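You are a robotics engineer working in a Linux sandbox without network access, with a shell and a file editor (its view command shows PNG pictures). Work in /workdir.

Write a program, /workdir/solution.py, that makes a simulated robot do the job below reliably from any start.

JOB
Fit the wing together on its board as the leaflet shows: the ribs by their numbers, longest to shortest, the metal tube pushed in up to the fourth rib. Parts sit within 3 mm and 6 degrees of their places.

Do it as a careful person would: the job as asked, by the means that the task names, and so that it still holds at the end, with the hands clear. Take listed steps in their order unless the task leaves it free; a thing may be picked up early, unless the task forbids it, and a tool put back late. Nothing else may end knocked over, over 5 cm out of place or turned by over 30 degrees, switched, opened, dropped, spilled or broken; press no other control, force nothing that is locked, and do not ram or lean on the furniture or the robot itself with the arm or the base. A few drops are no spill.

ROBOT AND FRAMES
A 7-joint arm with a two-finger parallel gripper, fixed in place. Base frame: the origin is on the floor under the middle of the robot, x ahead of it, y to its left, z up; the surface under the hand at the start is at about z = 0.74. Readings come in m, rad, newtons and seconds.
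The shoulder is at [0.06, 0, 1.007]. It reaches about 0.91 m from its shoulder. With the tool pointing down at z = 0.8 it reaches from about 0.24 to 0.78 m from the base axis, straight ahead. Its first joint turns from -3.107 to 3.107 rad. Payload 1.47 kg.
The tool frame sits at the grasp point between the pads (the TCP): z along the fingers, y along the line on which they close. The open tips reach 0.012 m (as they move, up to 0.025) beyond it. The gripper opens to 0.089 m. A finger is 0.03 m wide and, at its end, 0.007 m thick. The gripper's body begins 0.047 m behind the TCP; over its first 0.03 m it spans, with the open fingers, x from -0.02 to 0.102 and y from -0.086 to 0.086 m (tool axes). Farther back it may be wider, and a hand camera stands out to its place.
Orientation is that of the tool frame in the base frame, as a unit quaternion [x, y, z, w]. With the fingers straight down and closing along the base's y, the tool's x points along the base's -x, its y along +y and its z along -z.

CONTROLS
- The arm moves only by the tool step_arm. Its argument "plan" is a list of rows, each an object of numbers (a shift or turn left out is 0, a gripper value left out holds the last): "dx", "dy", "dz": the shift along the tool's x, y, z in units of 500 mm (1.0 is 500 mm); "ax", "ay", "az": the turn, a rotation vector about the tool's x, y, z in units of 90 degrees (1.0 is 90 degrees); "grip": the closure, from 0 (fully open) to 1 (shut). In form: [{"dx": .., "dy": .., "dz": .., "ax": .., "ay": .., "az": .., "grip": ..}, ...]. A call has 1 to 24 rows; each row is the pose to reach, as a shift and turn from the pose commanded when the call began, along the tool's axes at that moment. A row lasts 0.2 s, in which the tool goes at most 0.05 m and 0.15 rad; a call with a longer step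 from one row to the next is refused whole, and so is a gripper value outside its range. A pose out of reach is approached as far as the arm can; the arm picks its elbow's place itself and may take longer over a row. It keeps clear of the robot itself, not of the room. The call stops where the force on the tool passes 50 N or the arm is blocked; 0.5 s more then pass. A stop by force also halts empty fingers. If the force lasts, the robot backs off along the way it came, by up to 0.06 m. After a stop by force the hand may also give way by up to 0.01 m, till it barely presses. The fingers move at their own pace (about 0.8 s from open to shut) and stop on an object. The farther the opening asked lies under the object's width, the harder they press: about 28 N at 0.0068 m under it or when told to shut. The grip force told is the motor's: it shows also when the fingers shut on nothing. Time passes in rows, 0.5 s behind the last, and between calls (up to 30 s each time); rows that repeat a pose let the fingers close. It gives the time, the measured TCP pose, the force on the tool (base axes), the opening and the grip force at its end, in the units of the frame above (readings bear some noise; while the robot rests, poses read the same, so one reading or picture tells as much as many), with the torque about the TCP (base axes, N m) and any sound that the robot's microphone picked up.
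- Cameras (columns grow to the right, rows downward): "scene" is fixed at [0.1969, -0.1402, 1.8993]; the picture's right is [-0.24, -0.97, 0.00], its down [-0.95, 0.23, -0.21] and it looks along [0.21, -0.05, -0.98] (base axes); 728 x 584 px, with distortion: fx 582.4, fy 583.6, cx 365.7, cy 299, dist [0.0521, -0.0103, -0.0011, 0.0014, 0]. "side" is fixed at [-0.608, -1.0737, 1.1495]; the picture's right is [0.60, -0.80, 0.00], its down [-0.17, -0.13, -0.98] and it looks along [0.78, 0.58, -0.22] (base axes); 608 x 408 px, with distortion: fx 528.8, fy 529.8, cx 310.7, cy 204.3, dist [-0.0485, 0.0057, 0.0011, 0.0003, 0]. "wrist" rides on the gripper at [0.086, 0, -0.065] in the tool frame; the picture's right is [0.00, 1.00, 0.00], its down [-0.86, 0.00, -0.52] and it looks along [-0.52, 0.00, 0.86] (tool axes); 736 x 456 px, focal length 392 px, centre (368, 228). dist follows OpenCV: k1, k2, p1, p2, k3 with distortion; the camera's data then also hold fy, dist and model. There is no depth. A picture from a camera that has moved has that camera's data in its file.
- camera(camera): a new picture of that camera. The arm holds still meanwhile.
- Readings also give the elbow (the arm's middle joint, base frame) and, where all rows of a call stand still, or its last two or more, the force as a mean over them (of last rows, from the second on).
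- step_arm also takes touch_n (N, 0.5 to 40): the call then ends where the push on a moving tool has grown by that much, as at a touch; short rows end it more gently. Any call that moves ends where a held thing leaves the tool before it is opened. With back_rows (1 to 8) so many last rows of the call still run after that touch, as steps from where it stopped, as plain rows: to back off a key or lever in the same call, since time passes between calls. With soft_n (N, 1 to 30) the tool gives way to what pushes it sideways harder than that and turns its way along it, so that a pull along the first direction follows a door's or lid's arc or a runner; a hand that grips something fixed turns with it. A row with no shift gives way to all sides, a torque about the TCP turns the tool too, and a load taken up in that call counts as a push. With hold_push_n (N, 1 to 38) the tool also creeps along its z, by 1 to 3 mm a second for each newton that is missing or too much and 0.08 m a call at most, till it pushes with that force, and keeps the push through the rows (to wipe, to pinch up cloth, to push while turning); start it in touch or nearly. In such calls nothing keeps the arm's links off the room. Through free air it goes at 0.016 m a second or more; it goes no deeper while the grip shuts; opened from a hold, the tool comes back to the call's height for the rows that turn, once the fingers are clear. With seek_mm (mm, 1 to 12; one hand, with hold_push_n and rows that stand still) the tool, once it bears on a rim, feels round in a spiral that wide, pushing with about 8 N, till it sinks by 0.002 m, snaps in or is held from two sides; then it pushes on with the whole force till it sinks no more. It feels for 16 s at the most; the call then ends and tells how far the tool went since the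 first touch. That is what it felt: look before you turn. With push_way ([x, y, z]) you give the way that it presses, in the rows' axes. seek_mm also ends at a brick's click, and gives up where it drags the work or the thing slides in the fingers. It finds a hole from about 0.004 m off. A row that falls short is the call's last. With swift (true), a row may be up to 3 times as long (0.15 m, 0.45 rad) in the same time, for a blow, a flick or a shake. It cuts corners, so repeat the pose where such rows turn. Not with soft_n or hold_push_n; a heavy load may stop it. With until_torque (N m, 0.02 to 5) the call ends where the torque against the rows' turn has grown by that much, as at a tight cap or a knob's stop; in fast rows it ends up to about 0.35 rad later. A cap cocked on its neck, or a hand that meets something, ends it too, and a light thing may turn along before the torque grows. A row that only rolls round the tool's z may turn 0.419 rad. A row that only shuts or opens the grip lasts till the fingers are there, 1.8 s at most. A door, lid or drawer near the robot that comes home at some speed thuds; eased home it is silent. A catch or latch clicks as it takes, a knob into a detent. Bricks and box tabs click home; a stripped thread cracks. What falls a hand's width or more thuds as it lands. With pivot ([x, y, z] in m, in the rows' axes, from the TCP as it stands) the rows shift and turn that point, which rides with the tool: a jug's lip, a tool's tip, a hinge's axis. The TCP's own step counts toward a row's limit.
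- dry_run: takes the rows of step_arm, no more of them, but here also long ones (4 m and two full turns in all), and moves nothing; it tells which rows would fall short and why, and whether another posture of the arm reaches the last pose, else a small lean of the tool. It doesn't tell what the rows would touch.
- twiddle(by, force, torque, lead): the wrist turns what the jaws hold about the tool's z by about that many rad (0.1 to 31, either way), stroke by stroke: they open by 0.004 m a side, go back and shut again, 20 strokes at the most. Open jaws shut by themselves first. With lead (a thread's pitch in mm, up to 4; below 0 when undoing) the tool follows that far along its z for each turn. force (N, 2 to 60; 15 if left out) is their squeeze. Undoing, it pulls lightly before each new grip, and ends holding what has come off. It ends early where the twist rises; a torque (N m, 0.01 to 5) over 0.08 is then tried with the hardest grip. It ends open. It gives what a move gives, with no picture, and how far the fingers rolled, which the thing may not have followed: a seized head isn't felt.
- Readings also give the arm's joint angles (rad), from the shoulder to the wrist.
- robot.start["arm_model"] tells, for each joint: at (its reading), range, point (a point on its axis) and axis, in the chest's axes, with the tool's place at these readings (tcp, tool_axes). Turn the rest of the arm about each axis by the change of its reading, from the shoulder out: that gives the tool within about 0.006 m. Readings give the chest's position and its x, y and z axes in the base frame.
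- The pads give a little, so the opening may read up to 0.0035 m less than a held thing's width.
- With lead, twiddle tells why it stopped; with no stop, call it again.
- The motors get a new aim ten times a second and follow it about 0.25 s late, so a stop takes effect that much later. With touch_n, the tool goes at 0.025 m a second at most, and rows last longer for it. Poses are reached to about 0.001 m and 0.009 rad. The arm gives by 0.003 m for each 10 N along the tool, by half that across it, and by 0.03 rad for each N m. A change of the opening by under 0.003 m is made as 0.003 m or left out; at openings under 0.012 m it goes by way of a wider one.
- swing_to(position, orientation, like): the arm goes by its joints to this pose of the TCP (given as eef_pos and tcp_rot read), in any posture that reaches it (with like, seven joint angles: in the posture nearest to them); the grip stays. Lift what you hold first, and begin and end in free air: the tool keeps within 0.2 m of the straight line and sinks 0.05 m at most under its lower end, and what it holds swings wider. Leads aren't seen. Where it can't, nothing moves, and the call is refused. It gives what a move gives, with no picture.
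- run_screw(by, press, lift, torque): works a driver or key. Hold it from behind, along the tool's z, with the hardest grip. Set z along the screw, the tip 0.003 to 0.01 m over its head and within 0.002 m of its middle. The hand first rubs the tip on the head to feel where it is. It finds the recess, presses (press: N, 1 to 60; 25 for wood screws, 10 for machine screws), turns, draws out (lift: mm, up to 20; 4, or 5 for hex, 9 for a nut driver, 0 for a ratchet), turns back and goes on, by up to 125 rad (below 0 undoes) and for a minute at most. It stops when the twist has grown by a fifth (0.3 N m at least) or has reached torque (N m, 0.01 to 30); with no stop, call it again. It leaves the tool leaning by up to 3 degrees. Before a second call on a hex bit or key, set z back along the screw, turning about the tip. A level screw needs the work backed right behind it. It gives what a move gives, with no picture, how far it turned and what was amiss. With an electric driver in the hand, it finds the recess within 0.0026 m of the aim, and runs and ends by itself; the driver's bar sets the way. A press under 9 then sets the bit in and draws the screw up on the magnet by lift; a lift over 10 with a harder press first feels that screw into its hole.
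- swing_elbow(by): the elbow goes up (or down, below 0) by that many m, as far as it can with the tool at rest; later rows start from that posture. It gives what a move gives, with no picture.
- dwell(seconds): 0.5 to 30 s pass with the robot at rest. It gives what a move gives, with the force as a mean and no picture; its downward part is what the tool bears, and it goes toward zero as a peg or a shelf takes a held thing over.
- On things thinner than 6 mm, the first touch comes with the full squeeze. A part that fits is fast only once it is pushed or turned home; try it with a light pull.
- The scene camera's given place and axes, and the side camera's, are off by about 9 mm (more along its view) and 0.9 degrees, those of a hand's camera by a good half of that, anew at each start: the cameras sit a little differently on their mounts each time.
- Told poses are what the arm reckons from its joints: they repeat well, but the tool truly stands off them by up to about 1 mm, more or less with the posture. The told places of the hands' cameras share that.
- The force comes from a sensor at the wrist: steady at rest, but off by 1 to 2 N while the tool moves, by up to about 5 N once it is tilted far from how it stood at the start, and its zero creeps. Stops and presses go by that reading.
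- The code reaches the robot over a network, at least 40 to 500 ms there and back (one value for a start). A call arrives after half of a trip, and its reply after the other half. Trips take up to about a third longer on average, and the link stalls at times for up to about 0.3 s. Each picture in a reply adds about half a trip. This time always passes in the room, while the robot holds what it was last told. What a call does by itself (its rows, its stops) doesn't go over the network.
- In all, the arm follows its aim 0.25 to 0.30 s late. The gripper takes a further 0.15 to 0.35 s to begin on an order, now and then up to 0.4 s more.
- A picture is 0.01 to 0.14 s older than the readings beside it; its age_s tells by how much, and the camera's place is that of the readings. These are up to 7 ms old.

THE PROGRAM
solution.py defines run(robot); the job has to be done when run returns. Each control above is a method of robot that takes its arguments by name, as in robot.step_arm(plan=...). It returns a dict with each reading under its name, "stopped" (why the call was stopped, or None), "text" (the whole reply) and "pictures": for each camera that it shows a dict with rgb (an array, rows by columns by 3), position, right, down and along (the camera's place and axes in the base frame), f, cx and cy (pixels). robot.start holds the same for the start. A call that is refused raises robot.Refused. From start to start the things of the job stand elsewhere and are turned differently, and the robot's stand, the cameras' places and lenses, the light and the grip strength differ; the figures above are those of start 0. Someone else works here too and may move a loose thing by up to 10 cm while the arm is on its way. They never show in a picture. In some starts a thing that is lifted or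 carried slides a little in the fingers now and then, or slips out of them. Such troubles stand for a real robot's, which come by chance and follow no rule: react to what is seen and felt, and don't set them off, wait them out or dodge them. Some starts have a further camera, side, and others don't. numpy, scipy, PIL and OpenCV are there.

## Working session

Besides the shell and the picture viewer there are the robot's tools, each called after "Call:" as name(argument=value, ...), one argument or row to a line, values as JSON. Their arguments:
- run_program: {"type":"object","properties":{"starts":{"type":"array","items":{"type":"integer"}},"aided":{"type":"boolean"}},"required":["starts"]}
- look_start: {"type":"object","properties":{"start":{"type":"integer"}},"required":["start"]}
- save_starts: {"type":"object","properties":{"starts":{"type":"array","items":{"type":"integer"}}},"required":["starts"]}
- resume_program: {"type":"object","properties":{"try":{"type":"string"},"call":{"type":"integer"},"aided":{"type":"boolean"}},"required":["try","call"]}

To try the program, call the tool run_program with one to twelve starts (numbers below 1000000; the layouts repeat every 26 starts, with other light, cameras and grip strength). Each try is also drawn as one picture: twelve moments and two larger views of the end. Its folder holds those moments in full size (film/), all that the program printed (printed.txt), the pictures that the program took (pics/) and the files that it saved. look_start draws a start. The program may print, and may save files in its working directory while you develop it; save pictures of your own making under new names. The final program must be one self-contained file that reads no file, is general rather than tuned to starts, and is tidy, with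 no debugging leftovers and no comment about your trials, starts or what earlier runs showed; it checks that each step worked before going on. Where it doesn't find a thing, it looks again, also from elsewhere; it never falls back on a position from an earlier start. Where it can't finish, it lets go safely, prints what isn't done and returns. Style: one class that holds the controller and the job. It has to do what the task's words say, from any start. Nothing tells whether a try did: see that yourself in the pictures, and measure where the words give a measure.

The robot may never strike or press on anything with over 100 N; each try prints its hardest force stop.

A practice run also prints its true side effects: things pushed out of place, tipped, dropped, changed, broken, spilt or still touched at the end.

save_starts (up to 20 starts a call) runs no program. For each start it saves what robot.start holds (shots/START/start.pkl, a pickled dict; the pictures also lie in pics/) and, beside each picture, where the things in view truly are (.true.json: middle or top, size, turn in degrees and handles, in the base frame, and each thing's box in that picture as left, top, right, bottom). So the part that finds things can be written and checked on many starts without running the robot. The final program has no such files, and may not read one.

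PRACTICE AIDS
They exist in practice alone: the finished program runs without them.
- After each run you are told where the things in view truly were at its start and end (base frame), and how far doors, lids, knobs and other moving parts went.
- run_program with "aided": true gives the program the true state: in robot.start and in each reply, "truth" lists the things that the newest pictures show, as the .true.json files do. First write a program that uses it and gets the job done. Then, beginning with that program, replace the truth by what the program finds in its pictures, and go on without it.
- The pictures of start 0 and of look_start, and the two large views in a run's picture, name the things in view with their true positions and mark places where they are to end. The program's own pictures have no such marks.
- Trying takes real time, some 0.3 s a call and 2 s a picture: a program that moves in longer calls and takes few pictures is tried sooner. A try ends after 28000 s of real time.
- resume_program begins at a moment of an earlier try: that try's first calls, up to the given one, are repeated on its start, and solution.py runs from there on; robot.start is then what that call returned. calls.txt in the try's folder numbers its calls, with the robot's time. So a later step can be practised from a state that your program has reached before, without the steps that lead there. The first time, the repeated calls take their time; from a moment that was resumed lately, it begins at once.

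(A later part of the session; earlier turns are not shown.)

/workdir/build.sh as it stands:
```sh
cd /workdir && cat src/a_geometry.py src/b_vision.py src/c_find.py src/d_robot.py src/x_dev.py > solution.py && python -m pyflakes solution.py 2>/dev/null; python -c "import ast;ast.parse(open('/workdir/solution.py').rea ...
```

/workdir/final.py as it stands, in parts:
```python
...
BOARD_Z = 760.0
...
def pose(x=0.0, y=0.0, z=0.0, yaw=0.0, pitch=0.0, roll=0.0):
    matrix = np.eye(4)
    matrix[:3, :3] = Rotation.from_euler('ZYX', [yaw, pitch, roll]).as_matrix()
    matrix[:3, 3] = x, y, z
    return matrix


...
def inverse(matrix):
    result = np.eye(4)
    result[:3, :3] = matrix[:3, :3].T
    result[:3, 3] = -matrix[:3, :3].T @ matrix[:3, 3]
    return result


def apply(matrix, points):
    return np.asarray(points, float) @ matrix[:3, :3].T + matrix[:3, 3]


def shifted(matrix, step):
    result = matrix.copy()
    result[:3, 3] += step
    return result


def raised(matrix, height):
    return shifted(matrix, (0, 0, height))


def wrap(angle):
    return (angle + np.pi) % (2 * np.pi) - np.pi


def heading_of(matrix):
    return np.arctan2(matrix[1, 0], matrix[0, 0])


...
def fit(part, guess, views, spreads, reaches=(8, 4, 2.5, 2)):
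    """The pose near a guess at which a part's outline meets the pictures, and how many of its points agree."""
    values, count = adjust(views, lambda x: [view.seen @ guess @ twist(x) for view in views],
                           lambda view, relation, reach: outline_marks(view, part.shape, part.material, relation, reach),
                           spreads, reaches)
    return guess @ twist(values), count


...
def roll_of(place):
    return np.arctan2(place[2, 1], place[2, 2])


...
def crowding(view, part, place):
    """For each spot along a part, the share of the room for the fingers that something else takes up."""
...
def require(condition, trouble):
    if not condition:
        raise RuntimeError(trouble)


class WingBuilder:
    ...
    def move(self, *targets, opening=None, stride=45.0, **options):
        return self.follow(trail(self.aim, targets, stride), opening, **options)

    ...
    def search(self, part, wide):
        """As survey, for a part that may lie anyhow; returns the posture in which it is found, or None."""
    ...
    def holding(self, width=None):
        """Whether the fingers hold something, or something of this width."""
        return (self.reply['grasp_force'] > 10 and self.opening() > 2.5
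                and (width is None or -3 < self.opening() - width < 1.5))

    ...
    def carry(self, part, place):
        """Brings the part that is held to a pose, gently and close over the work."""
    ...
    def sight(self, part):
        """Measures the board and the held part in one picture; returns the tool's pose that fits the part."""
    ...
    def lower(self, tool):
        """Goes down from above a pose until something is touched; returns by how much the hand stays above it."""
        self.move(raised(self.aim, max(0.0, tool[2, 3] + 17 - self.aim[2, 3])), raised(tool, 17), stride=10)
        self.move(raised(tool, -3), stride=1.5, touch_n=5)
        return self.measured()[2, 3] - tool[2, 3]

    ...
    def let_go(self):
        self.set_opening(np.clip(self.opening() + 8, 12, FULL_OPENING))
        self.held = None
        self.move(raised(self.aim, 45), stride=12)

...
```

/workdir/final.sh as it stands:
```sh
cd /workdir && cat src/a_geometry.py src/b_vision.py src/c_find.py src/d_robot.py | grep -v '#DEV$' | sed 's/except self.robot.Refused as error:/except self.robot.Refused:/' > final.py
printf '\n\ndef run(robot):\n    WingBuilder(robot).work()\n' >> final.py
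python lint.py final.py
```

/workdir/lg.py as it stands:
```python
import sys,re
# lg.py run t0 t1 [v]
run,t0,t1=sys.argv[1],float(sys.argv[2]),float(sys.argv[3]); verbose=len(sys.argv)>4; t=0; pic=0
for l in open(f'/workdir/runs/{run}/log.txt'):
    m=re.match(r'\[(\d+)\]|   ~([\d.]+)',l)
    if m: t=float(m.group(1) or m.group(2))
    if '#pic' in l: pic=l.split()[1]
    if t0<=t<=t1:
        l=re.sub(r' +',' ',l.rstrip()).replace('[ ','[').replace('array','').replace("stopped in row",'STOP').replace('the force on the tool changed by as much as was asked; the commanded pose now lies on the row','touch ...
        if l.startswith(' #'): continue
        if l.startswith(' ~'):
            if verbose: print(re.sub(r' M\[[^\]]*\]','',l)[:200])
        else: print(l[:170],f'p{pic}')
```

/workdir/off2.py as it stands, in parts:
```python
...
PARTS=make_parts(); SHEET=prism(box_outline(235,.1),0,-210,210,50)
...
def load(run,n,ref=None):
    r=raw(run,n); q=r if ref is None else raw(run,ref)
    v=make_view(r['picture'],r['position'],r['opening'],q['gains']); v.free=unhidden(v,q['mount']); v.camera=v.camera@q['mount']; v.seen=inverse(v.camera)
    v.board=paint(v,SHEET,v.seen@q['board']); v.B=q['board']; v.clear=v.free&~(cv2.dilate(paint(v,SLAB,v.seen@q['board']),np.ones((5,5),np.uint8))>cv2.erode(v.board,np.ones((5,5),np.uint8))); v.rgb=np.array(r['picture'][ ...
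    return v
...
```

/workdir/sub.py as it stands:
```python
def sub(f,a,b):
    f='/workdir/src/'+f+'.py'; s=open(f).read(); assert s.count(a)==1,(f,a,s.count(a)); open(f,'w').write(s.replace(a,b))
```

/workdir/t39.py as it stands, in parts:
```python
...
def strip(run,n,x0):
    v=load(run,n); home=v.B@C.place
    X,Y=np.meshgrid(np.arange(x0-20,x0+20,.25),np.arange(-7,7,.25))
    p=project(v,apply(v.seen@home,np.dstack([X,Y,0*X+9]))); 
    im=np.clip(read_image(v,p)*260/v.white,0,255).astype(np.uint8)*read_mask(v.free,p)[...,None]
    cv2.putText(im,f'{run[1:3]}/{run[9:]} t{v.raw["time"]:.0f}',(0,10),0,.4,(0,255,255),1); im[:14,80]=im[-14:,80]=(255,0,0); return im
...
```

View /workdir/v/a.png

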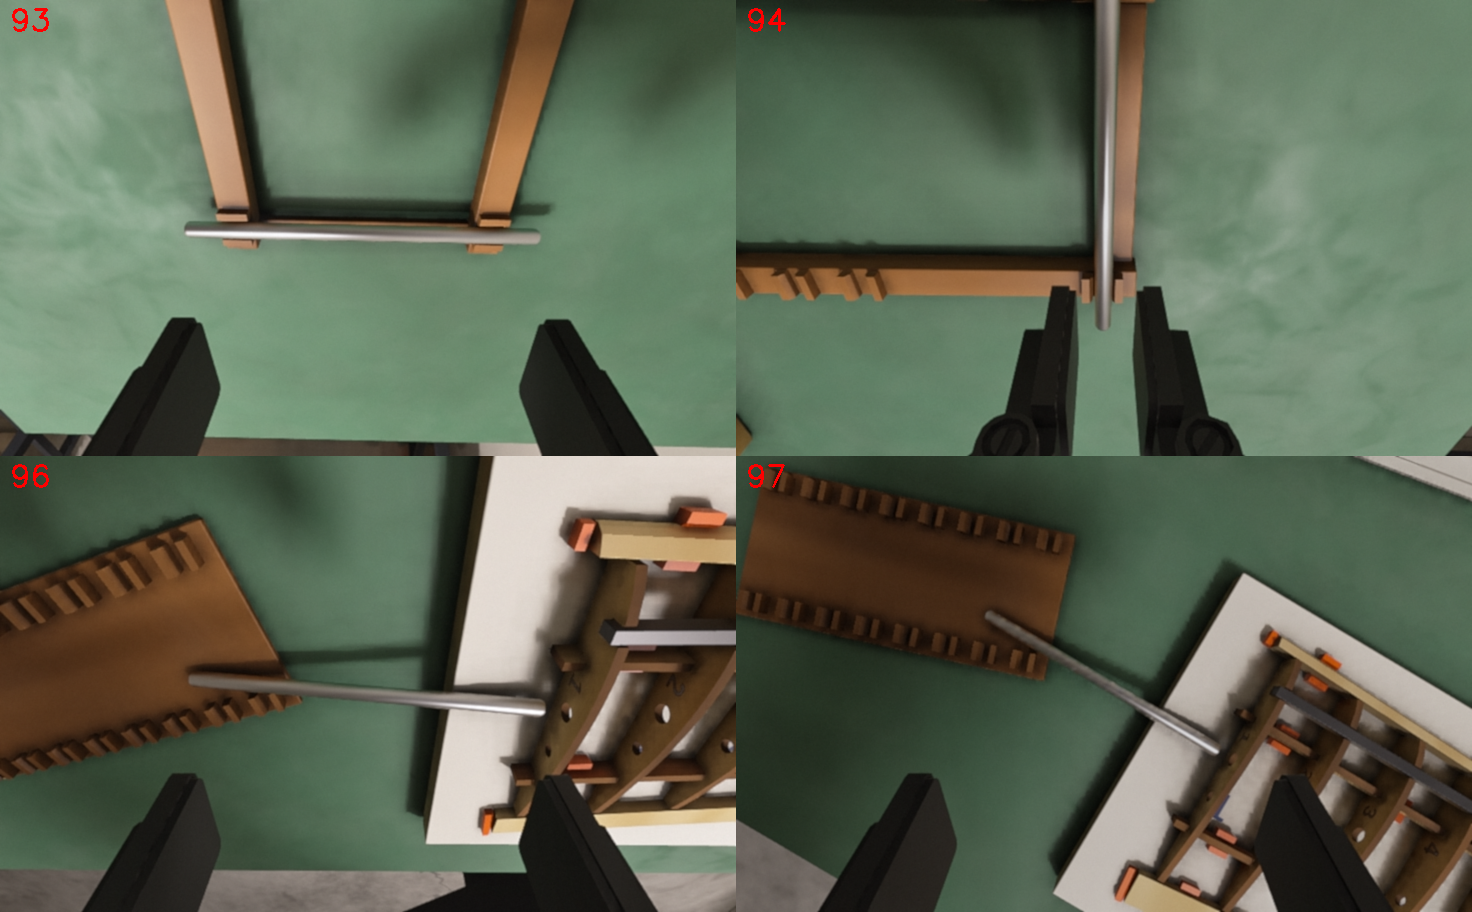

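```bash
cd /workdir && cat > t66.py <<'EOF'
import glob,re,numpy as np,collections,pickle
rows=[]
for f in sorted(glob.glob('/workdir/runs/0[123]*/log.txt')):
    if int(f.split('/')[-2][:3])<17: continue
    part=None;cur=None;n=0;odd=False
    for l in open(f):
        if '#pic' in l: n=int(l.split()[1])
        if '=====' in l: part=l.split('===== ')[1].strip(); cur=None; odd=False
        if 'identified' in l or 'stray' in l: odd=True
        m=re.search(r'in hand \[(.*)\] (\d+)',l)
        if m and part.startswith('rib') and not odd:
            cur=dict(run=f.split('/')[-2],n=n,rib=int(part[4]),ih=[float(x) for x in m.group(1).split()],low=[],insp=None); rows.append(cur)
        m=re.search(r'lowered \[(.*)\]',l)
        if m and cur: cur['low'].append([float(x) for x in m.group(1).split()])
        m=re.search(r'inspected rib \d \[(.*)\]',l)
        if m and cur and cur['insp'] is None: cur['insp']=[float(x) for x in m.group(1).split()]
rows=[r for r in rows if r['low']]
pickle.dump(rows,open('seat.pkl','wb')); print(len(rows))
for r in sorted(rows,key=lambda r:r['ih'][0]):
    if abs(r['ih'][0])>0.75 or -r['low'][0][2]>3.0: print(r['run'],r['n'],r['rib'],r['ih'][0],[(x[0],-x[2]) for x in r['low']][:5],r['insp'] and (r['insp'][2],r['insp'][4]))
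EOF
python t66.py
```

```text
620
017_start18 39 3 -1.18 [(2.4, 9.6), (2.4, 9.1), (0.2, -0.1)] (-0.0, 4.0)
031_start55 37 1 -1.1 [(0.3, 0.2)] (0.5, -2.9)
030_start5 37 1 -0.41 [(0.2, 3.1)] (-0.5, 6.4)
025_start42 54 6 -0.11 [(3.1, 6.5), (2.5, 7.0), (0.6, 0.8)] (0.1, -3.1)
031_start54 105 8 -0.06 [(0.5, 17.9), (0.8, 18.2), (0.9, 18.1), (0.7, 18.1), (0.6, 18.2)] (-5.1, -7.6)
025_start62 49 5 -0.03 [(0.5, 3.4)] (0.3, 6.7)
025_start33 51 3 0.03 [(0.3, 3.7)] (0.7, 7.6)
025_start36 58 8 0.06 [(0.1, 7.8), (0.3, 1.0)] (-0.3, -7.0)
020_start76 48 6 0.07 [(0.5, 7.1), (0.4, 3.0)] (-0.2, 0.6)
017_start20 54 8 0.13 [(0.7, 4.0), (-0.4, -0.7)] (0.2, -10.6)
025_start35 40 2 0.15 [(1.1, 6.6), (0.9, 5.9), (0.5, 11.4), (-0.3, 9.8), (0.3, 11.3)] (0.6, -1.2)
020_start58 54 8 0.16 [(0.4, 5.9), (0.0, 2.3)] (-0.6, 11.0)
025_start36 52 6 0.16 [(0.8, 7.0), (0.5, 1.4)] (-0.1, 4.1)
025_start37 52 6 0.17 [(-0.0, 7.0), (0.2, 0.7)] (-0.4, -8.1)
025_start37 37 1 0.19 [(0.2, 4.3)] (0.5, 0.1)
025_start57 55 7 0.2 [(1.2, 3.6)] (-0.5, -8.1)
030_start45 62 8 0.23 [(0.5, 8.0), (0.2, 1.2)] (0.3, 4.1)
017_start17 51 7 0.26 [(0.3, 7.4), (0.2, 7.3), (0.9, 8.5), (-0.3, 6.2), (0.3, 8.1)] (-1.0, 5.0)
025_start35 37 1 0.29 [(2.4, 5.0), (1.1, 4.5), (1.9, 9.2), (1.7, 9.5), (2.3, 9.9)] (-0.3, -2.5)
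033_start111 49 3 0.32 [(0.5, 4.4)] (0.4, 3.5)
033_start109 40 2 0.34 [(0.6, 3.7)] (1.1, 0.3)
033_start107 54 7 0.41 [(0.3, 9.0), (0.7, 1.9)] (0.7, -8.2)
031_start65 58 8 0.46 [(0.1, 8.0), (-0.0, 0.4)] (-0.0, -6.9)
030_start49 40 2 0.51 [(0.7, 4.1)] (0.6, -2.2)
030_start5 59 7 0.52 [(0.7, 7.8), (0.1, 1.0)] (-0.9, -6.0)
025_start39 62 2 0.61 [(1.0, 4.1)] (0.4, -2.3)
020_start75 48 6 0.76 [(1.3, 7.3), (0.4, 6.2), (0.6, 11.3), (0.2, 11.2), (0.7, 11.3)] (-0.3, 4.9)
020_start26 39 3 0.78 [(0.3, -0.3)] (0.6, -3.5)
032_start81 40 2 0.78 [(0.1, 2.2)] (0.4, 6.2)
020_start59 59 7 0.79 [(1.1, 9.6), (0.6, 3.8)] (-0.0, -0.3)
031_start54 54 4 0.79 [(0.5, 0.3)] (0.2, -5.3)
026_start5 40 2 0.8 [(0.3, -0.1)] (-0.3, -2.4)
030_start1 41 2 0.8 [(0.9, -0.2)] (1.0, -7.6)
033_start111 52 4 0.81 [(0.9, 6.7), (0.3, 6.4), (0.9, 11.6), (0.4, 11.6), (0.5, 5.9)] (-0.1, 2.0)
017_start24 36 2 0.82 [(0.1, 2.3), (-0.4, 2.2), (1.0, 2.5), (-1.0, 2.3), (1.7, 2.5)] (-0.4, 8.6)
026_start6 40 2 0.84 [(0.6, 2.6)] (0.8, -0.7)
026_start9 40 2 0.84 [(0.6, 0.5)] (-0.1, 0.6)
033_start100 39 2 0.84 [(0.6, 3.8)] (0.4, -6.9)
032_start79 78 7 0.85 [(0.9, 8.9), (0.5, 5.8)] (-0.4, -4.0)
033_start111 43 1 0.86 [(0.8, -1.0)] (0.4, -0.9)
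033_start104 48 3 0.89 [(0.7, 3.0)] (-0.0, -3.7)
017_start15 36 2 0.9 [(0.4, -0.6)] (0.5, 2.3)
025_start36 37 1 0.94 [(0.3, 0.5)] (0.7, -2.8)
031_start65 46 4 0.96 [(0.5, -0.5)] (0.7, -4.5)
032_start69 37 1 0.99 [(0.2, -1.0)] (0.4, -1.5)
031_start60 55 7 1.0 [(0.4, 11.0), (0.6, 4.4)] (0.8, -3.3)
033_start106 69 8 1.01 [(0.5, 3.1)] (0.7, -5.4)
033_start108 52 6 1.03 [(0.5, 2.0)] (0.2, 0.9)
020_start28 33 1 1.04 [(0.3, 1.6)] (0.6, -8.3)
026_start6 37 1 1.04 [(-0.0, -0.4)] (0.6, -0.4)
030_start1 38 1 1.05 [(0.3, -0.0)] (1.0, -1.1)
032_start71 37 1 1.06 [(0.1, -0.3)] (0.6, 1.1)
032_start69 40 2 1.07 [(-0.1, -1.2)] (1.0, -5.7)
030_start5 56 6 1.17 [(0.3, -0.9)] (-0.5, -1.9)
032_start70 59 4 1.32 [(3.2, 7.3), (3.2, 6.8), (3.0, 6.9), (3.0, 6.8), (0.4, -0.2)] (-0.2, -7.5)
033_start111 46 2 1.49 [(0.3, -1.2)] (1.4, -0.2)
026_start6 86 8 1.5 [(1.0, 13.1), (1.2, 12.0), (1.2, 13.2), (1.1, 13.1), (0.7, 6.7)] (0.7, -6.5)
017_start18 42 4 1.6 [(4.0, 6.1), (3.7, 7.8), (3.8, 7.6), (0.8, -0.7)] (0.3, -6.2)
030_start41 66 4 2.34 [(0.1, 6.7), (0.0, 6.7), (0.4, 6.9), (-0.5, 6.8), (0.3, 6.7)] (3.7, -4.1)
```

```bash
cd /workdir && cp -r src src_v9 && python lg.py 032_start72 527 800 | grep -e identified -e TROUBLE -e guesses -e 'grip ' | cut -c1-170; grep -H "identified trailing" runs/03*/log.txt | awk -F/ '{print $2}' | uniq -c; cat > t67.py <<'EOF'
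from off2 import *
import re
TE=PARTS[3]
for f in sorted(glob.glob('runs/03*/log.txt')):
    run=f.split('/')[1]; n=0; k=0
    for l in open(f):
        if '#pic' in l: n=int(l.split()[1])
        m=re.search(r'identified trailing edge 0 \[(.*?)\] ypr\[(.*?)\]',l)
        if m:
            k+=1
            if k>3: break
            x,y,z=map(float,m.group(1).split()); yaw=float(m.group(2).split()[0])
            close,above=load(run,n-1),load(run,n)
            out=[]
            for roll in (5,200):
                for turn in (0,np.pi):
                    best=max((fit(TE,pose(x,y,zz,np.radians(yaw)+turn),[above,close],[4,3,4,roll,40,20],(14,14,8,4,2.5,2)) for zz in (z,z+4)),key=lambda o:o[1])
                    out.append(f'{np.degrees(wrap(heading_of(best[0])-heading_of(above.B))):5.0f} z{best[0][2,3]:.1f} r{np.degrees(roll_of(best[0])):5.1f} n{best[1]}')
            print(run,n,apply(inverse(above.B),(x,y,z)).round(),' | '.join(out))
EOF
python t67.py
```

```text
[533] guesses [(1.93, ([323., 320.]))] p61
[549] identified trailing edge 0 [317.6 323.7 760.2] ypr[140.3 -0. 0.1] 0.61 p63
[549] grip 0.0 [0. 0. 23.8] ypr[0. 0. 180.] [317.6 323.7 784. ] ypr[140.3 0. 180. ] 22.0 p63
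[585] TROUBLE trailing edge it is wedged in its rest p67
[599] guesses [(1.86, ([322., 322.]))] p68
[612] identified trailing edge 0 [316.1 324.6 757.7] ypr[-39.4 0. -0.3] 0.49 p70
[612] grip 0.0 [0. 0. 23.8] ypr[0. 0. 180.] [316.1 324.6 781.4] ypr[-39.4 0. 180. ] 22.0 p70
[626] TROUBLE trailing edge the fingers did not get round it p71
[638] guesses [(1.86, ([322., 324.]))] p72
[651] identified trailing edge 0 [321.8 319.5 757. ] ypr[-39.5 0.1 0.3] 0.54 p74
[651] grip 0.5 [-88. 0. 23.8] ypr[0. 0. 180.] [253.8 375.5 780.8] ypr[-39.5 0. 180. ] 22.0 p74
[665] TROUBLE trailing edge the fingers did not get round it p75
[676] guesses [(1.9, ([321., 323.]))] p76
[689] identified trailing edge 0 [318.2 323.1 758. ] ypr[-39.4 0. 0. ] 0.57 p78
[689] grip 0.5 [88. 0. 23.8] ypr[0. 0. 180.] [386.1 267.2 781.7] ypr[-39.4 0. 180. ] 22.0 p78
[703] TROUBLE trailing edge the fingers did not get round it p79
[714] guesses [(1.87, ([314., 328.]))] p80
[728] identified trailing edge 0 [317.1 323.9 757.9] ypr[-39.4 -0. -0.3] 0.48 p82
[728] grip 0.75 [-44. 0. 23.8] ypr[0. 0. 180.] [283.1 351.8 781.7] ypr[-39.4 0. 180. ] 22.0 p82
[742] TROUBLE trailing edge the fingers did not get round it p83
[753] guesses [(1.8, ([326., 322.]))] p84
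[767] identified trailing edge 0 [317.3 324. 758.5] ypr[-39.4 0. -0.1] 0.47 p86
[767] grip 0.75 [44. 0. 23.8] ypr[0. 0. 180.] [351.3 296.1 782.3] ypr[-39.4 0. 180. ] 22.0 p86
      3 031_start64
     13 032_start68
      1 032_start70
      6 032_start72
      1 033_start106
     14 033_start107
031_start64 16 [390.  57.  -8.]    89 z752.3 r  0.1 n374 |   -91 z755.7 r  0.1 n306 |    89 z752.2 r  0.6 n380 |   -91 z753.5 r-37.8 n332
031_start64 18 [390.  57.  -8.]    89 z752.5 r  0.1 n378 |   -91 z756.5 r -0.0 n309 |    89 z752.4 r  0.7 n381 |   -91 z752.9 r-21.6 n266
031_start64 27 [390.  57.  -8.]    89 z752.4 r  0.1 n367 |   -91 z756.4 r  0.0 n295 |    89 z752.4 r  0.7 n371 |   -91 z753.0 r-22.2 n263
032_start68 35 [129. -42.   9.]    34 z768.1 r  0.6 n356 |  -146 z763.8 r -0.0 n340 |    34 z768.9 r  7.0 n481 |  -146 z767.4 r-20.0 n321
032_start68 42 [130. -42.   9.]    34 z768.1 r  0.6 n355 |  -146 z763.7 r  0.0 n346 |    34 z768.8 r  7.0 n493 |  -146 z767.4 r-20.2 n332
032_start68 49 [130. -42.   8.]    33 z768.0 r  0.6 n356 |  -147 z763.7 r -0.0 n340 |    33 z768.8 r  7.0 n480 |  -146 z767.2 r-20.0 n321
032_start70 78 [ -5. -74.   4.]     5 z764.4 r  0.1 n377 |  -175 z759.7 r -0.1 n314 |     5 z761.6 r-15.2 n424 |  -175 z761.7 r -6.2 n334
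032_start72 63 [ -4. -71.   1.]  -175 z760.2 r  0.1 n370 |     5 z764.6 r -0.1 n349 |  -175 z760.0 r  2.3 n367 |     5 z763.3 r-10.1 n392
032_start72 70 [ -6. -72.  -2.]     5 z757.7 r -0.2 n305 |  -174 z752.7 r  0.0 n199 |     6 z757.7 r -0.8 n302 |  -174 z754.7 r-13.0 n296
032_start72 74 [  2. -71.  -2.]     6 z757.0 r  0.2 n328 |  -174 z751.8 r  0.0 n238 |     6 z757.0 r  1.2 n335 |  -174 z754.1 r-14.7 n342
033_start106 76 [ -4. -79.   6.]     8 z765.6 r -0.1 n411 |  -172 z761.0 r -0.0 n374 |     8 z764.1 r-10.1 n488 |  -172 z762.0 r -5.5 n407
033_start107 64 [ -4. -78.   3.]  -173 z762.6 r -0.2 n422 |     7 z765.3 r -0.3 n374 |  -173 z763.3 r -5.3 n441 |     7 z765.0 r -9.9 n526
033_start107 71 [ -6. -70.   5.]     6 z764.2 r -0.2 n448 |  -174 z759.7 r  0.3 n378 |     6 z764.2 r -0.7 n447 |  -174 z762.4 r-13.8 n372
033_start107 75 [ -7. -60.   4.]     5 z763.6 r -0.2 n447 |  -175 z759.3 r  0.3 n369 |     5 z763.6 r -1.1 n449 |  -175 z761.5 r-13.9 n411
```

```bash
cd /workdir && python - <<'EOF'
from sub import sub
sub('c_find', """        roll = 200 if posture.kind == 'tip' or posture.kind == 'rib' and posture.roll else 5
""", """        roll = 200 if posture.width > 20 or posture.kind == 'rib' and posture.roll else 5
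""")
sub('c_find', """    if abs(posture.roll + roll_of(place)) < 0.25:
        posture, place = part, place @ posture.offset
    if abs(roll_of(place)) > 0.25:
""", """    slant = 0.4 if part.width > 20 else 0.25
    if abs(posture.roll + roll_of(place)) < slant:
        posture, place = part, place @ posture.offset
    if abs(roll_of(place)) > slant:
""")
sub('d_robot', """                found.crowding = crowding(above, found, found.pose)
""", """                if found is part and part.kind == 'edge' and surfaces == [BOARD_Z] and part.pose[2, 3] < BOARD_Z + 7:
                    part.pose[2, 3] = BOARD_Z + 1.5     # it may ride on the jig, so the fingers go down to the board
                found.crowding = crowding(above, found, found.pose)
""")
sub('d_robot', "values * (count > 20)", "values * (count > 35)")
sub('d_robot', '''    def lower(self, tool):
        """Goes down from above a pose until something is touched; returns by how much the hand stays above it."""
        self.move(raised(self.aim, max(0.0, tool[2, 3] + 17 - self.aim[2, 3])), raised(tool, 17), stride=10)
        self.move(raised(tool, -3), stride=1.5, touch_n=5)
''', '''    def lower(self, tool, dip=0.0):
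        """Goes down from above a pose until something is touched; returns by how much the hand stays above it.

        A rib dips its nose on the way, so that the main spar centres it before its tail passes the trailing edge.
        """
        spar = self.board @ self.parts[0].place
        entry = spar @ pose(roll=-dip) @ inverse(spar) @ tool
        self.move(raised(self.aim, max(0.0, tool[2, 3] + 17 - self.aim[2, 3])), raised(entry, 17), stride=10)
        self.move(raised(entry, 5.5), raised(tool, 1.2), raised(tool, -3), stride=1.5, touch_n=5)
''')
sub('d_robot', '''        """Sets the held part into its place; with feel, tries along its length where it stays high."""
        self.carry(part, raised(self.board @ part.place, 24))
        along = (self.board @ part.place)[:3, 0]
        tool = shifted(self.sight(part), 0.4 * (part.kind == 'tip') * self.board[:3, 0])
        enough = {'spar': 1.6, 'edge': 2.8, 'rib': 6.2, 'carbon': 6, 'tip': 12.5}[part.kind]
        heights = {}
        for shift in (0, 0.7, -0.7, 0.01, 1.4, -1.4, 2.6, -2.6):
            heights[shift] = self.lower(shifted(tool, shift * along))
            require(self.holding(), 'it slipped out of the fingers')
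            if heights[shift] < enough or not feel:
                break
        else:
            self.lower(shifted(tool, min(heights, key=lambda shift: heights[shift] + 0.3 * abs(shift)) * along))
        self.let_go()
''', '''        """Sets the held part into its place; with feel, tries close by as long as it stays high."""
        self.carry(part, raised(self.board @ part.place, 24))
        allowance = {'rib': (0, 0.25, 0), 'tip': (0.4, 0, 0)}.get(part.kind, (0, 0, 0))
        tool = shifted(self.sight(part), self.board[:3, :3] @ allowance)
        enough = {'spar': 1.6, 'edge': 2.8, 'rib': 6.2, 'carbon': 6, 'tip': 12.5}[part.kind]
        dip, trials = 0.035 * (feel and part.kind == 'rib'), []
        for shift in SHIFTS:
            trial = shifted(tool, (self.board @ part.place)[:3, :2] @ shift)
            height = self.lower(trial, dip)
            require(self.holding(), 'it slipped out of the fingers')
            if height < enough or not feel:
                break
            trials.append((height + 0.3 * np.hypot(*shift), trial))
        else:
            self.lower(min(trials, key=lambda option: option[0])[1], dip)
        self.let_go()
''')
sub('d_robot', "for side, up in ((0, 0), (0, 1.4), (0, -1.4), (1.2, 0.7), (-1.2, 0.7), (1.2, -0.7), (-1.2, -0.7), (0, 2.8), (0, -2.8)):", "for side, up in POKES:")
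sub('a_geometry', """            (-600, 120))
""", """            (-600, 120))
SHIFTS = ((0, 0), (0.7, 0), (-0.7, 0), (0, 0), (1.4, 0), (-1.4, 0), (0, 1), (0, -1), (2.6, 0), (-2.6, 0))
POKES = ((0, 0), (0, 1.4), (0, -1.4), (0, 2.8), (0, 4.2), (0, 5.6), (1.2, 0.7), (-1.2, 0.7), (1.2, -0.7), (-1.2, -0.7),
         (0, -2.8))
""")
sub('c_find', """    \"\"\"A part's pose from a wide and a close view; it is tried both ways round and on each surface.\"\"\"""", """    \"\"\"A part's pose from a wide and a close view; it is tried on each surface, and both ways round if they differ.\"\"\"""")
EOF
sh final.sh | grep -v 'unused local'; sed -n '1147p;1390p' final.py; cat mkresume.py; cat runs/033_start107/calls.txt | awk 'NR>395 && NR<440' | cut -c1-80 | head -50
```

```text
unused top ['run']
WingBuilder missing [] unused ['__init__', 'work']
long lines [(1151, 130), (1396, 130)]
        """Finds the board; the first time, more views of it also tell how the camera sits on the hand."""

import sys,pickle,base64,os
os.system('sh /workdir/build.sh')
r=pickle.load(open(f'/workdir/runs/{sys.argv[1]}/p{sys.argv[2]}.pkl','rb')); r.pop('picture'); r['count']=int(sys.argv[3])
open('/workdir/solution.py','a').write(f"\nSTATE = {base64.b64encode(pickle.dumps(r))!r}\n")
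396 620.1 s step_arm
397 623.2 s step_arm
398 624.6 s step_arm
399 627.9 s step_arm
400 629.3 s step_arm
401 632.4 s step_arm
402 633.8 s step_arm
403 637.2 s step_arm
404 638.6 s step_arm
405 642.0 s step_arm
406 643.4 s step_arm
407 646.4 s step_arm
408 647.7 s step_arm
409 650.9 s step_arm
410 652.3 s step_arm
411 655.2 s step_arm
412 656.5 s step_arm
413 660.0 s step_arm
414 661.4 s step_arm
415 663.0 s step_arm
416 666.3 s step_arm
417 667.4 s swing_to
418 668.4 s step_arm
419 669.6 s dwell
420 669.9 s camera
421 671.2 s step_arm
422 672.2 s swing_to
423 673.1 s step_arm
424 674.4 s dwell
425 674.6 s camera
426 675.8 s step_arm
427 677.4 s step_arm
428 679.4 s step_arm
429 680.6 s swing_to
430 681.6 s step_arm
431 682.9 s dwell
432 683.1 s camera
433 686.3 s step_arm
434 687.6 s swing_to
435 688.6 s step_arm
436 689.8 s dwell
437 690.1 s camera
438 691.8 s step_arm
439 693.6 s swing_to
```

```bash
cd /workdir && sed -n '1151p;1396p' final.py; python mkresume.py 033_start107 59 0 && printf '\nLIMIT = 8\n' >> solution.py; grep -n -e ' 56[5-8]\.' runs/033_start107/calls.txt
```

```text
        stations = ((-90, 190, 1, 0), (90, 170, 1, 0.1), (-110, 170, 0, 0), (110, 170, 0, 0), (120, 190, 2, 0), (-100, 170, 2, 0))
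        if abs(inverse(self.held)[0, 3] - part.balance) > 12 or abs(np.sin(fallen.roll)) < 0.99 or not self.holding(fallen.width):
355:355 565.0 s swing_to
356:356 566.0 s step_arm
357:357 567.2 s dwell
358:358 567.5 s camera
```

Call:
resume_program(
  try="033_start107",
  call=358,
)

```text
start 107: the program ran to its end; ended at 582 s after 15 calls; force stops 0; side effects: none; picture: runs/034_start107/film.png
truly, at the start (base frame, m): main spar middle [0.596, 0.234, 0.759], turned 50.0 degrees; rear spar middle [0.774, -0.032, 0.746], turned -148.0 degrees; leading edge middle [0.669, 0.172, 0.759], turned 50.0 degrees; trailing edge middle [0.7, 0.147, 0.756], turned 50.0 degrees; carbon spar middle [0.644, 0.193, 0.756], turned 50.0 degrees; joiner tube middle [0.731, 0.121, 0.756], turned 50.0 degrees; plywood rib middle [0.152, 0.721, 0.757], turned -68.0 degrees; plywood rib middle [0.181, 0.649, 0.757], turned -68.0 degrees; plywood rib middle [0.133, 0.77, 0.756], turned -68.0 degrees; plywood rib middle [0.2, 0.601, 0.756], turned -68.0 degrees; plywood rib middle [0.162, 0.697, 0.756], turned -68.0 degrees; plywood rib middle [0.143, 0.745, 0.755], turned -68.0 degrees; plywood rib middle [0.191, 0.625, 0.755], turned -68.0 degrees; plywood rib middle [0.171, 0.673, 0.754], turned -68.0 degrees; wing tip block middle [0.09, 0.497, 0.748], turned 163.0 degrees; rib rack middle [0.167, 0.685, 0.745], turned -68.0 degrees
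truly, at the end (base frame, m): main spar middle [0.397, 0.402, 0.767], turned -45.0 degrees; rear spar middle [0.349, 0.354, 0.766], turned -42.0 degrees; leading edge middle [0.426, 0.433, 0.767], turned -47.0 degrees; trailing edge middle [0.313, 0.319, 0.768], turned -38.0 degrees; carbon spar middle [0.644, 0.193, 0.756], turned 50.0 degrees; joiner tube middle [0.731, 0.121, 0.756], turned 50.0 degrees; plywood rib middle [0.262, 0.487, 0.773], turned -45.0 degrees; plywood rib middle [0.294, 0.457, 0.773], turned -45.0 degrees; plywood rib middle [0.326, 0.427, 0.772], turned -45.0 degrees; plywood rib middle [0.358, 0.397, 0.772], turned -45.0 degrees; plywood rib middle [0.39, 0.366, 0.772], turned -45.0 degrees; plywood rib middle [0.422, 0.336, 0.771], turned -45.0 degrees; plywood rib middle [0.454, 0.306, 0.771], turned -45.0 degrees; plywood rib middle [0.486, 0.275, 0.77], turned -45.0 degrees; wing tip block middle [0.09, 0.497, 0.748], turned 163.0 degrees; building board middle [0.371, 0.371, 0.753], turned -45.0 degrees
trailing edge: it has left its place
enough
```

```bash
cd /workdir && python - <<'EOF'
from sub import sub
sub('x_dev', """if part.name not in [p.name for p in todo[:s["count"]]]:""", """if part.name in [p.name for p in todo[s["count"]:]]:""")
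sub('d_robot', """        stations = ((-90, 190, 1, 0), (90, 170, 1, 0.1), (-110, 170, 0, 0), (110, 170, 0, 0), (120, 190, 2, 0), (-100, 170, 2, 0))
""", """        stations = ((-90, 190, 1, 0), (90, 170, 1, 0.1), (-110, 170, 0, 0), (110, 170, 0, 0), (120, 190, 2, 0),
                    (-100, 170, 2, 0))
""")
sub('d_robot', """        if abs(inverse(self.held)[0, 3] - part.balance) > 12 or abs(np.sin(fallen.roll)) < 0.99 or not self.holding(fallen.width):
""", """        balanced = abs(inverse(self.held)[0, 3] - part.balance) <= 12
        if not balanced or abs(np.sin(fallen.roll)) < 0.99 or not self.holding(fallen.width):
""")
EOF
python mkresume.py 033_start107 59 0 && printf '\nLIMIT = 8\n' >> solution.py
```

```text
(no output)
```

Call:
resume_program(
  try="033_start107",
  call=358,
)

```text
start 107: the program ran to its end; ended at 635 s after 51 calls; force stops 0; side effects: none; picture: runs/035_start107/film.png
truly, at the start (base frame, m): main spar middle [0.596, 0.234, 0.759], turned 50.0 degrees; rear spar middle [0.774, -0.032, 0.746], turned -148.0 degrees; leading edge middle [0.669, 0.172, 0.759], turned 50.0 degrees; trailing edge middle [0.7, 0.147, 0.756], turned 50.0 degrees; carbon spar middle [0.644, 0.193, 0.756], turned 50.0 degrees; joiner tube middle [0.731, 0.121, 0.756], turned 50.0 degrees; plywood rib middle [0.152, 0.721, 0.757], turned -68.0 degrees; plywood rib middle [0.181, 0.649, 0.757], turned -68.0 degrees; plywood rib middle [0.133, 0.77, 0.756], turned -68.0 degrees; plywood rib middle [0.2, 0.601, 0.756], turned -68.0 degrees; plywood rib middle [0.162, 0.697, 0.756], turned -68.0 degrees; plywood rib middle [0.143, 0.745, 0.755], turned -68.0 degrees; plywood rib middle [0.191, 0.625, 0.755], turned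 -68.0 degrees; plywood rib middle [0.171, 0.673, 0.754], turned -68.0 degrees; wing tip block middle [0.09, 0.497, 0.748], turned 163.0 degrees; rib rack middle [0.167, 0.685, 0.745], turned -68.0 degrees
truly, at the end (base frame, m): main spar middle [0.397, 0.402, 0.767], turned -45.0 degrees; rear spar middle [0.349, 0.355, 0.766], turned -42.0 degrees; leading edge middle [0.426, 0.433, 0.767], turned -47.0 degrees; trailing edge middle [0.317, 0.325, 0.764], turned -39.0 degrees; carbon spar middle [0.644, 0.193, 0.756], turned 50.0 degrees; joiner tube middle [0.731, 0.121, 0.756], turned 50.0 degrees; plywood rib middle [0.262, 0.487, 0.773], turned -45.0 degrees; plywood rib middle [0.294, 0.457, 0.773], turned -45.0 degrees; plywood rib middle [0.326, 0.427, 0.772], turned -45.0 degrees; plywood rib middle [0.358, 0.397, 0.772], turned -45.0 degrees; plywood rib middle [0.39, 0.367, 0.772], turned -45.0 degrees; plywood rib middle [0.422, 0.336, 0.771], turned -45.0 degrees; plywood rib middle [0.455, 0.306, 0.771], turned -45.0 degrees; plywood rib middle [0.487, 0.276, 0.77], turned -45.0 degrees; wing tip block middle [0.09, 0.497, 0.748], turned 163.0 degrees; building board middle [0.371, 0.371, 0.753], turned -45.0 degrees
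trailing edge: it has left its place
enough
```

```bash
cd /workdir && sh build.sh && printf '\nLIMIT = 22\n' >> solution.py
```

```text
(no output)
```

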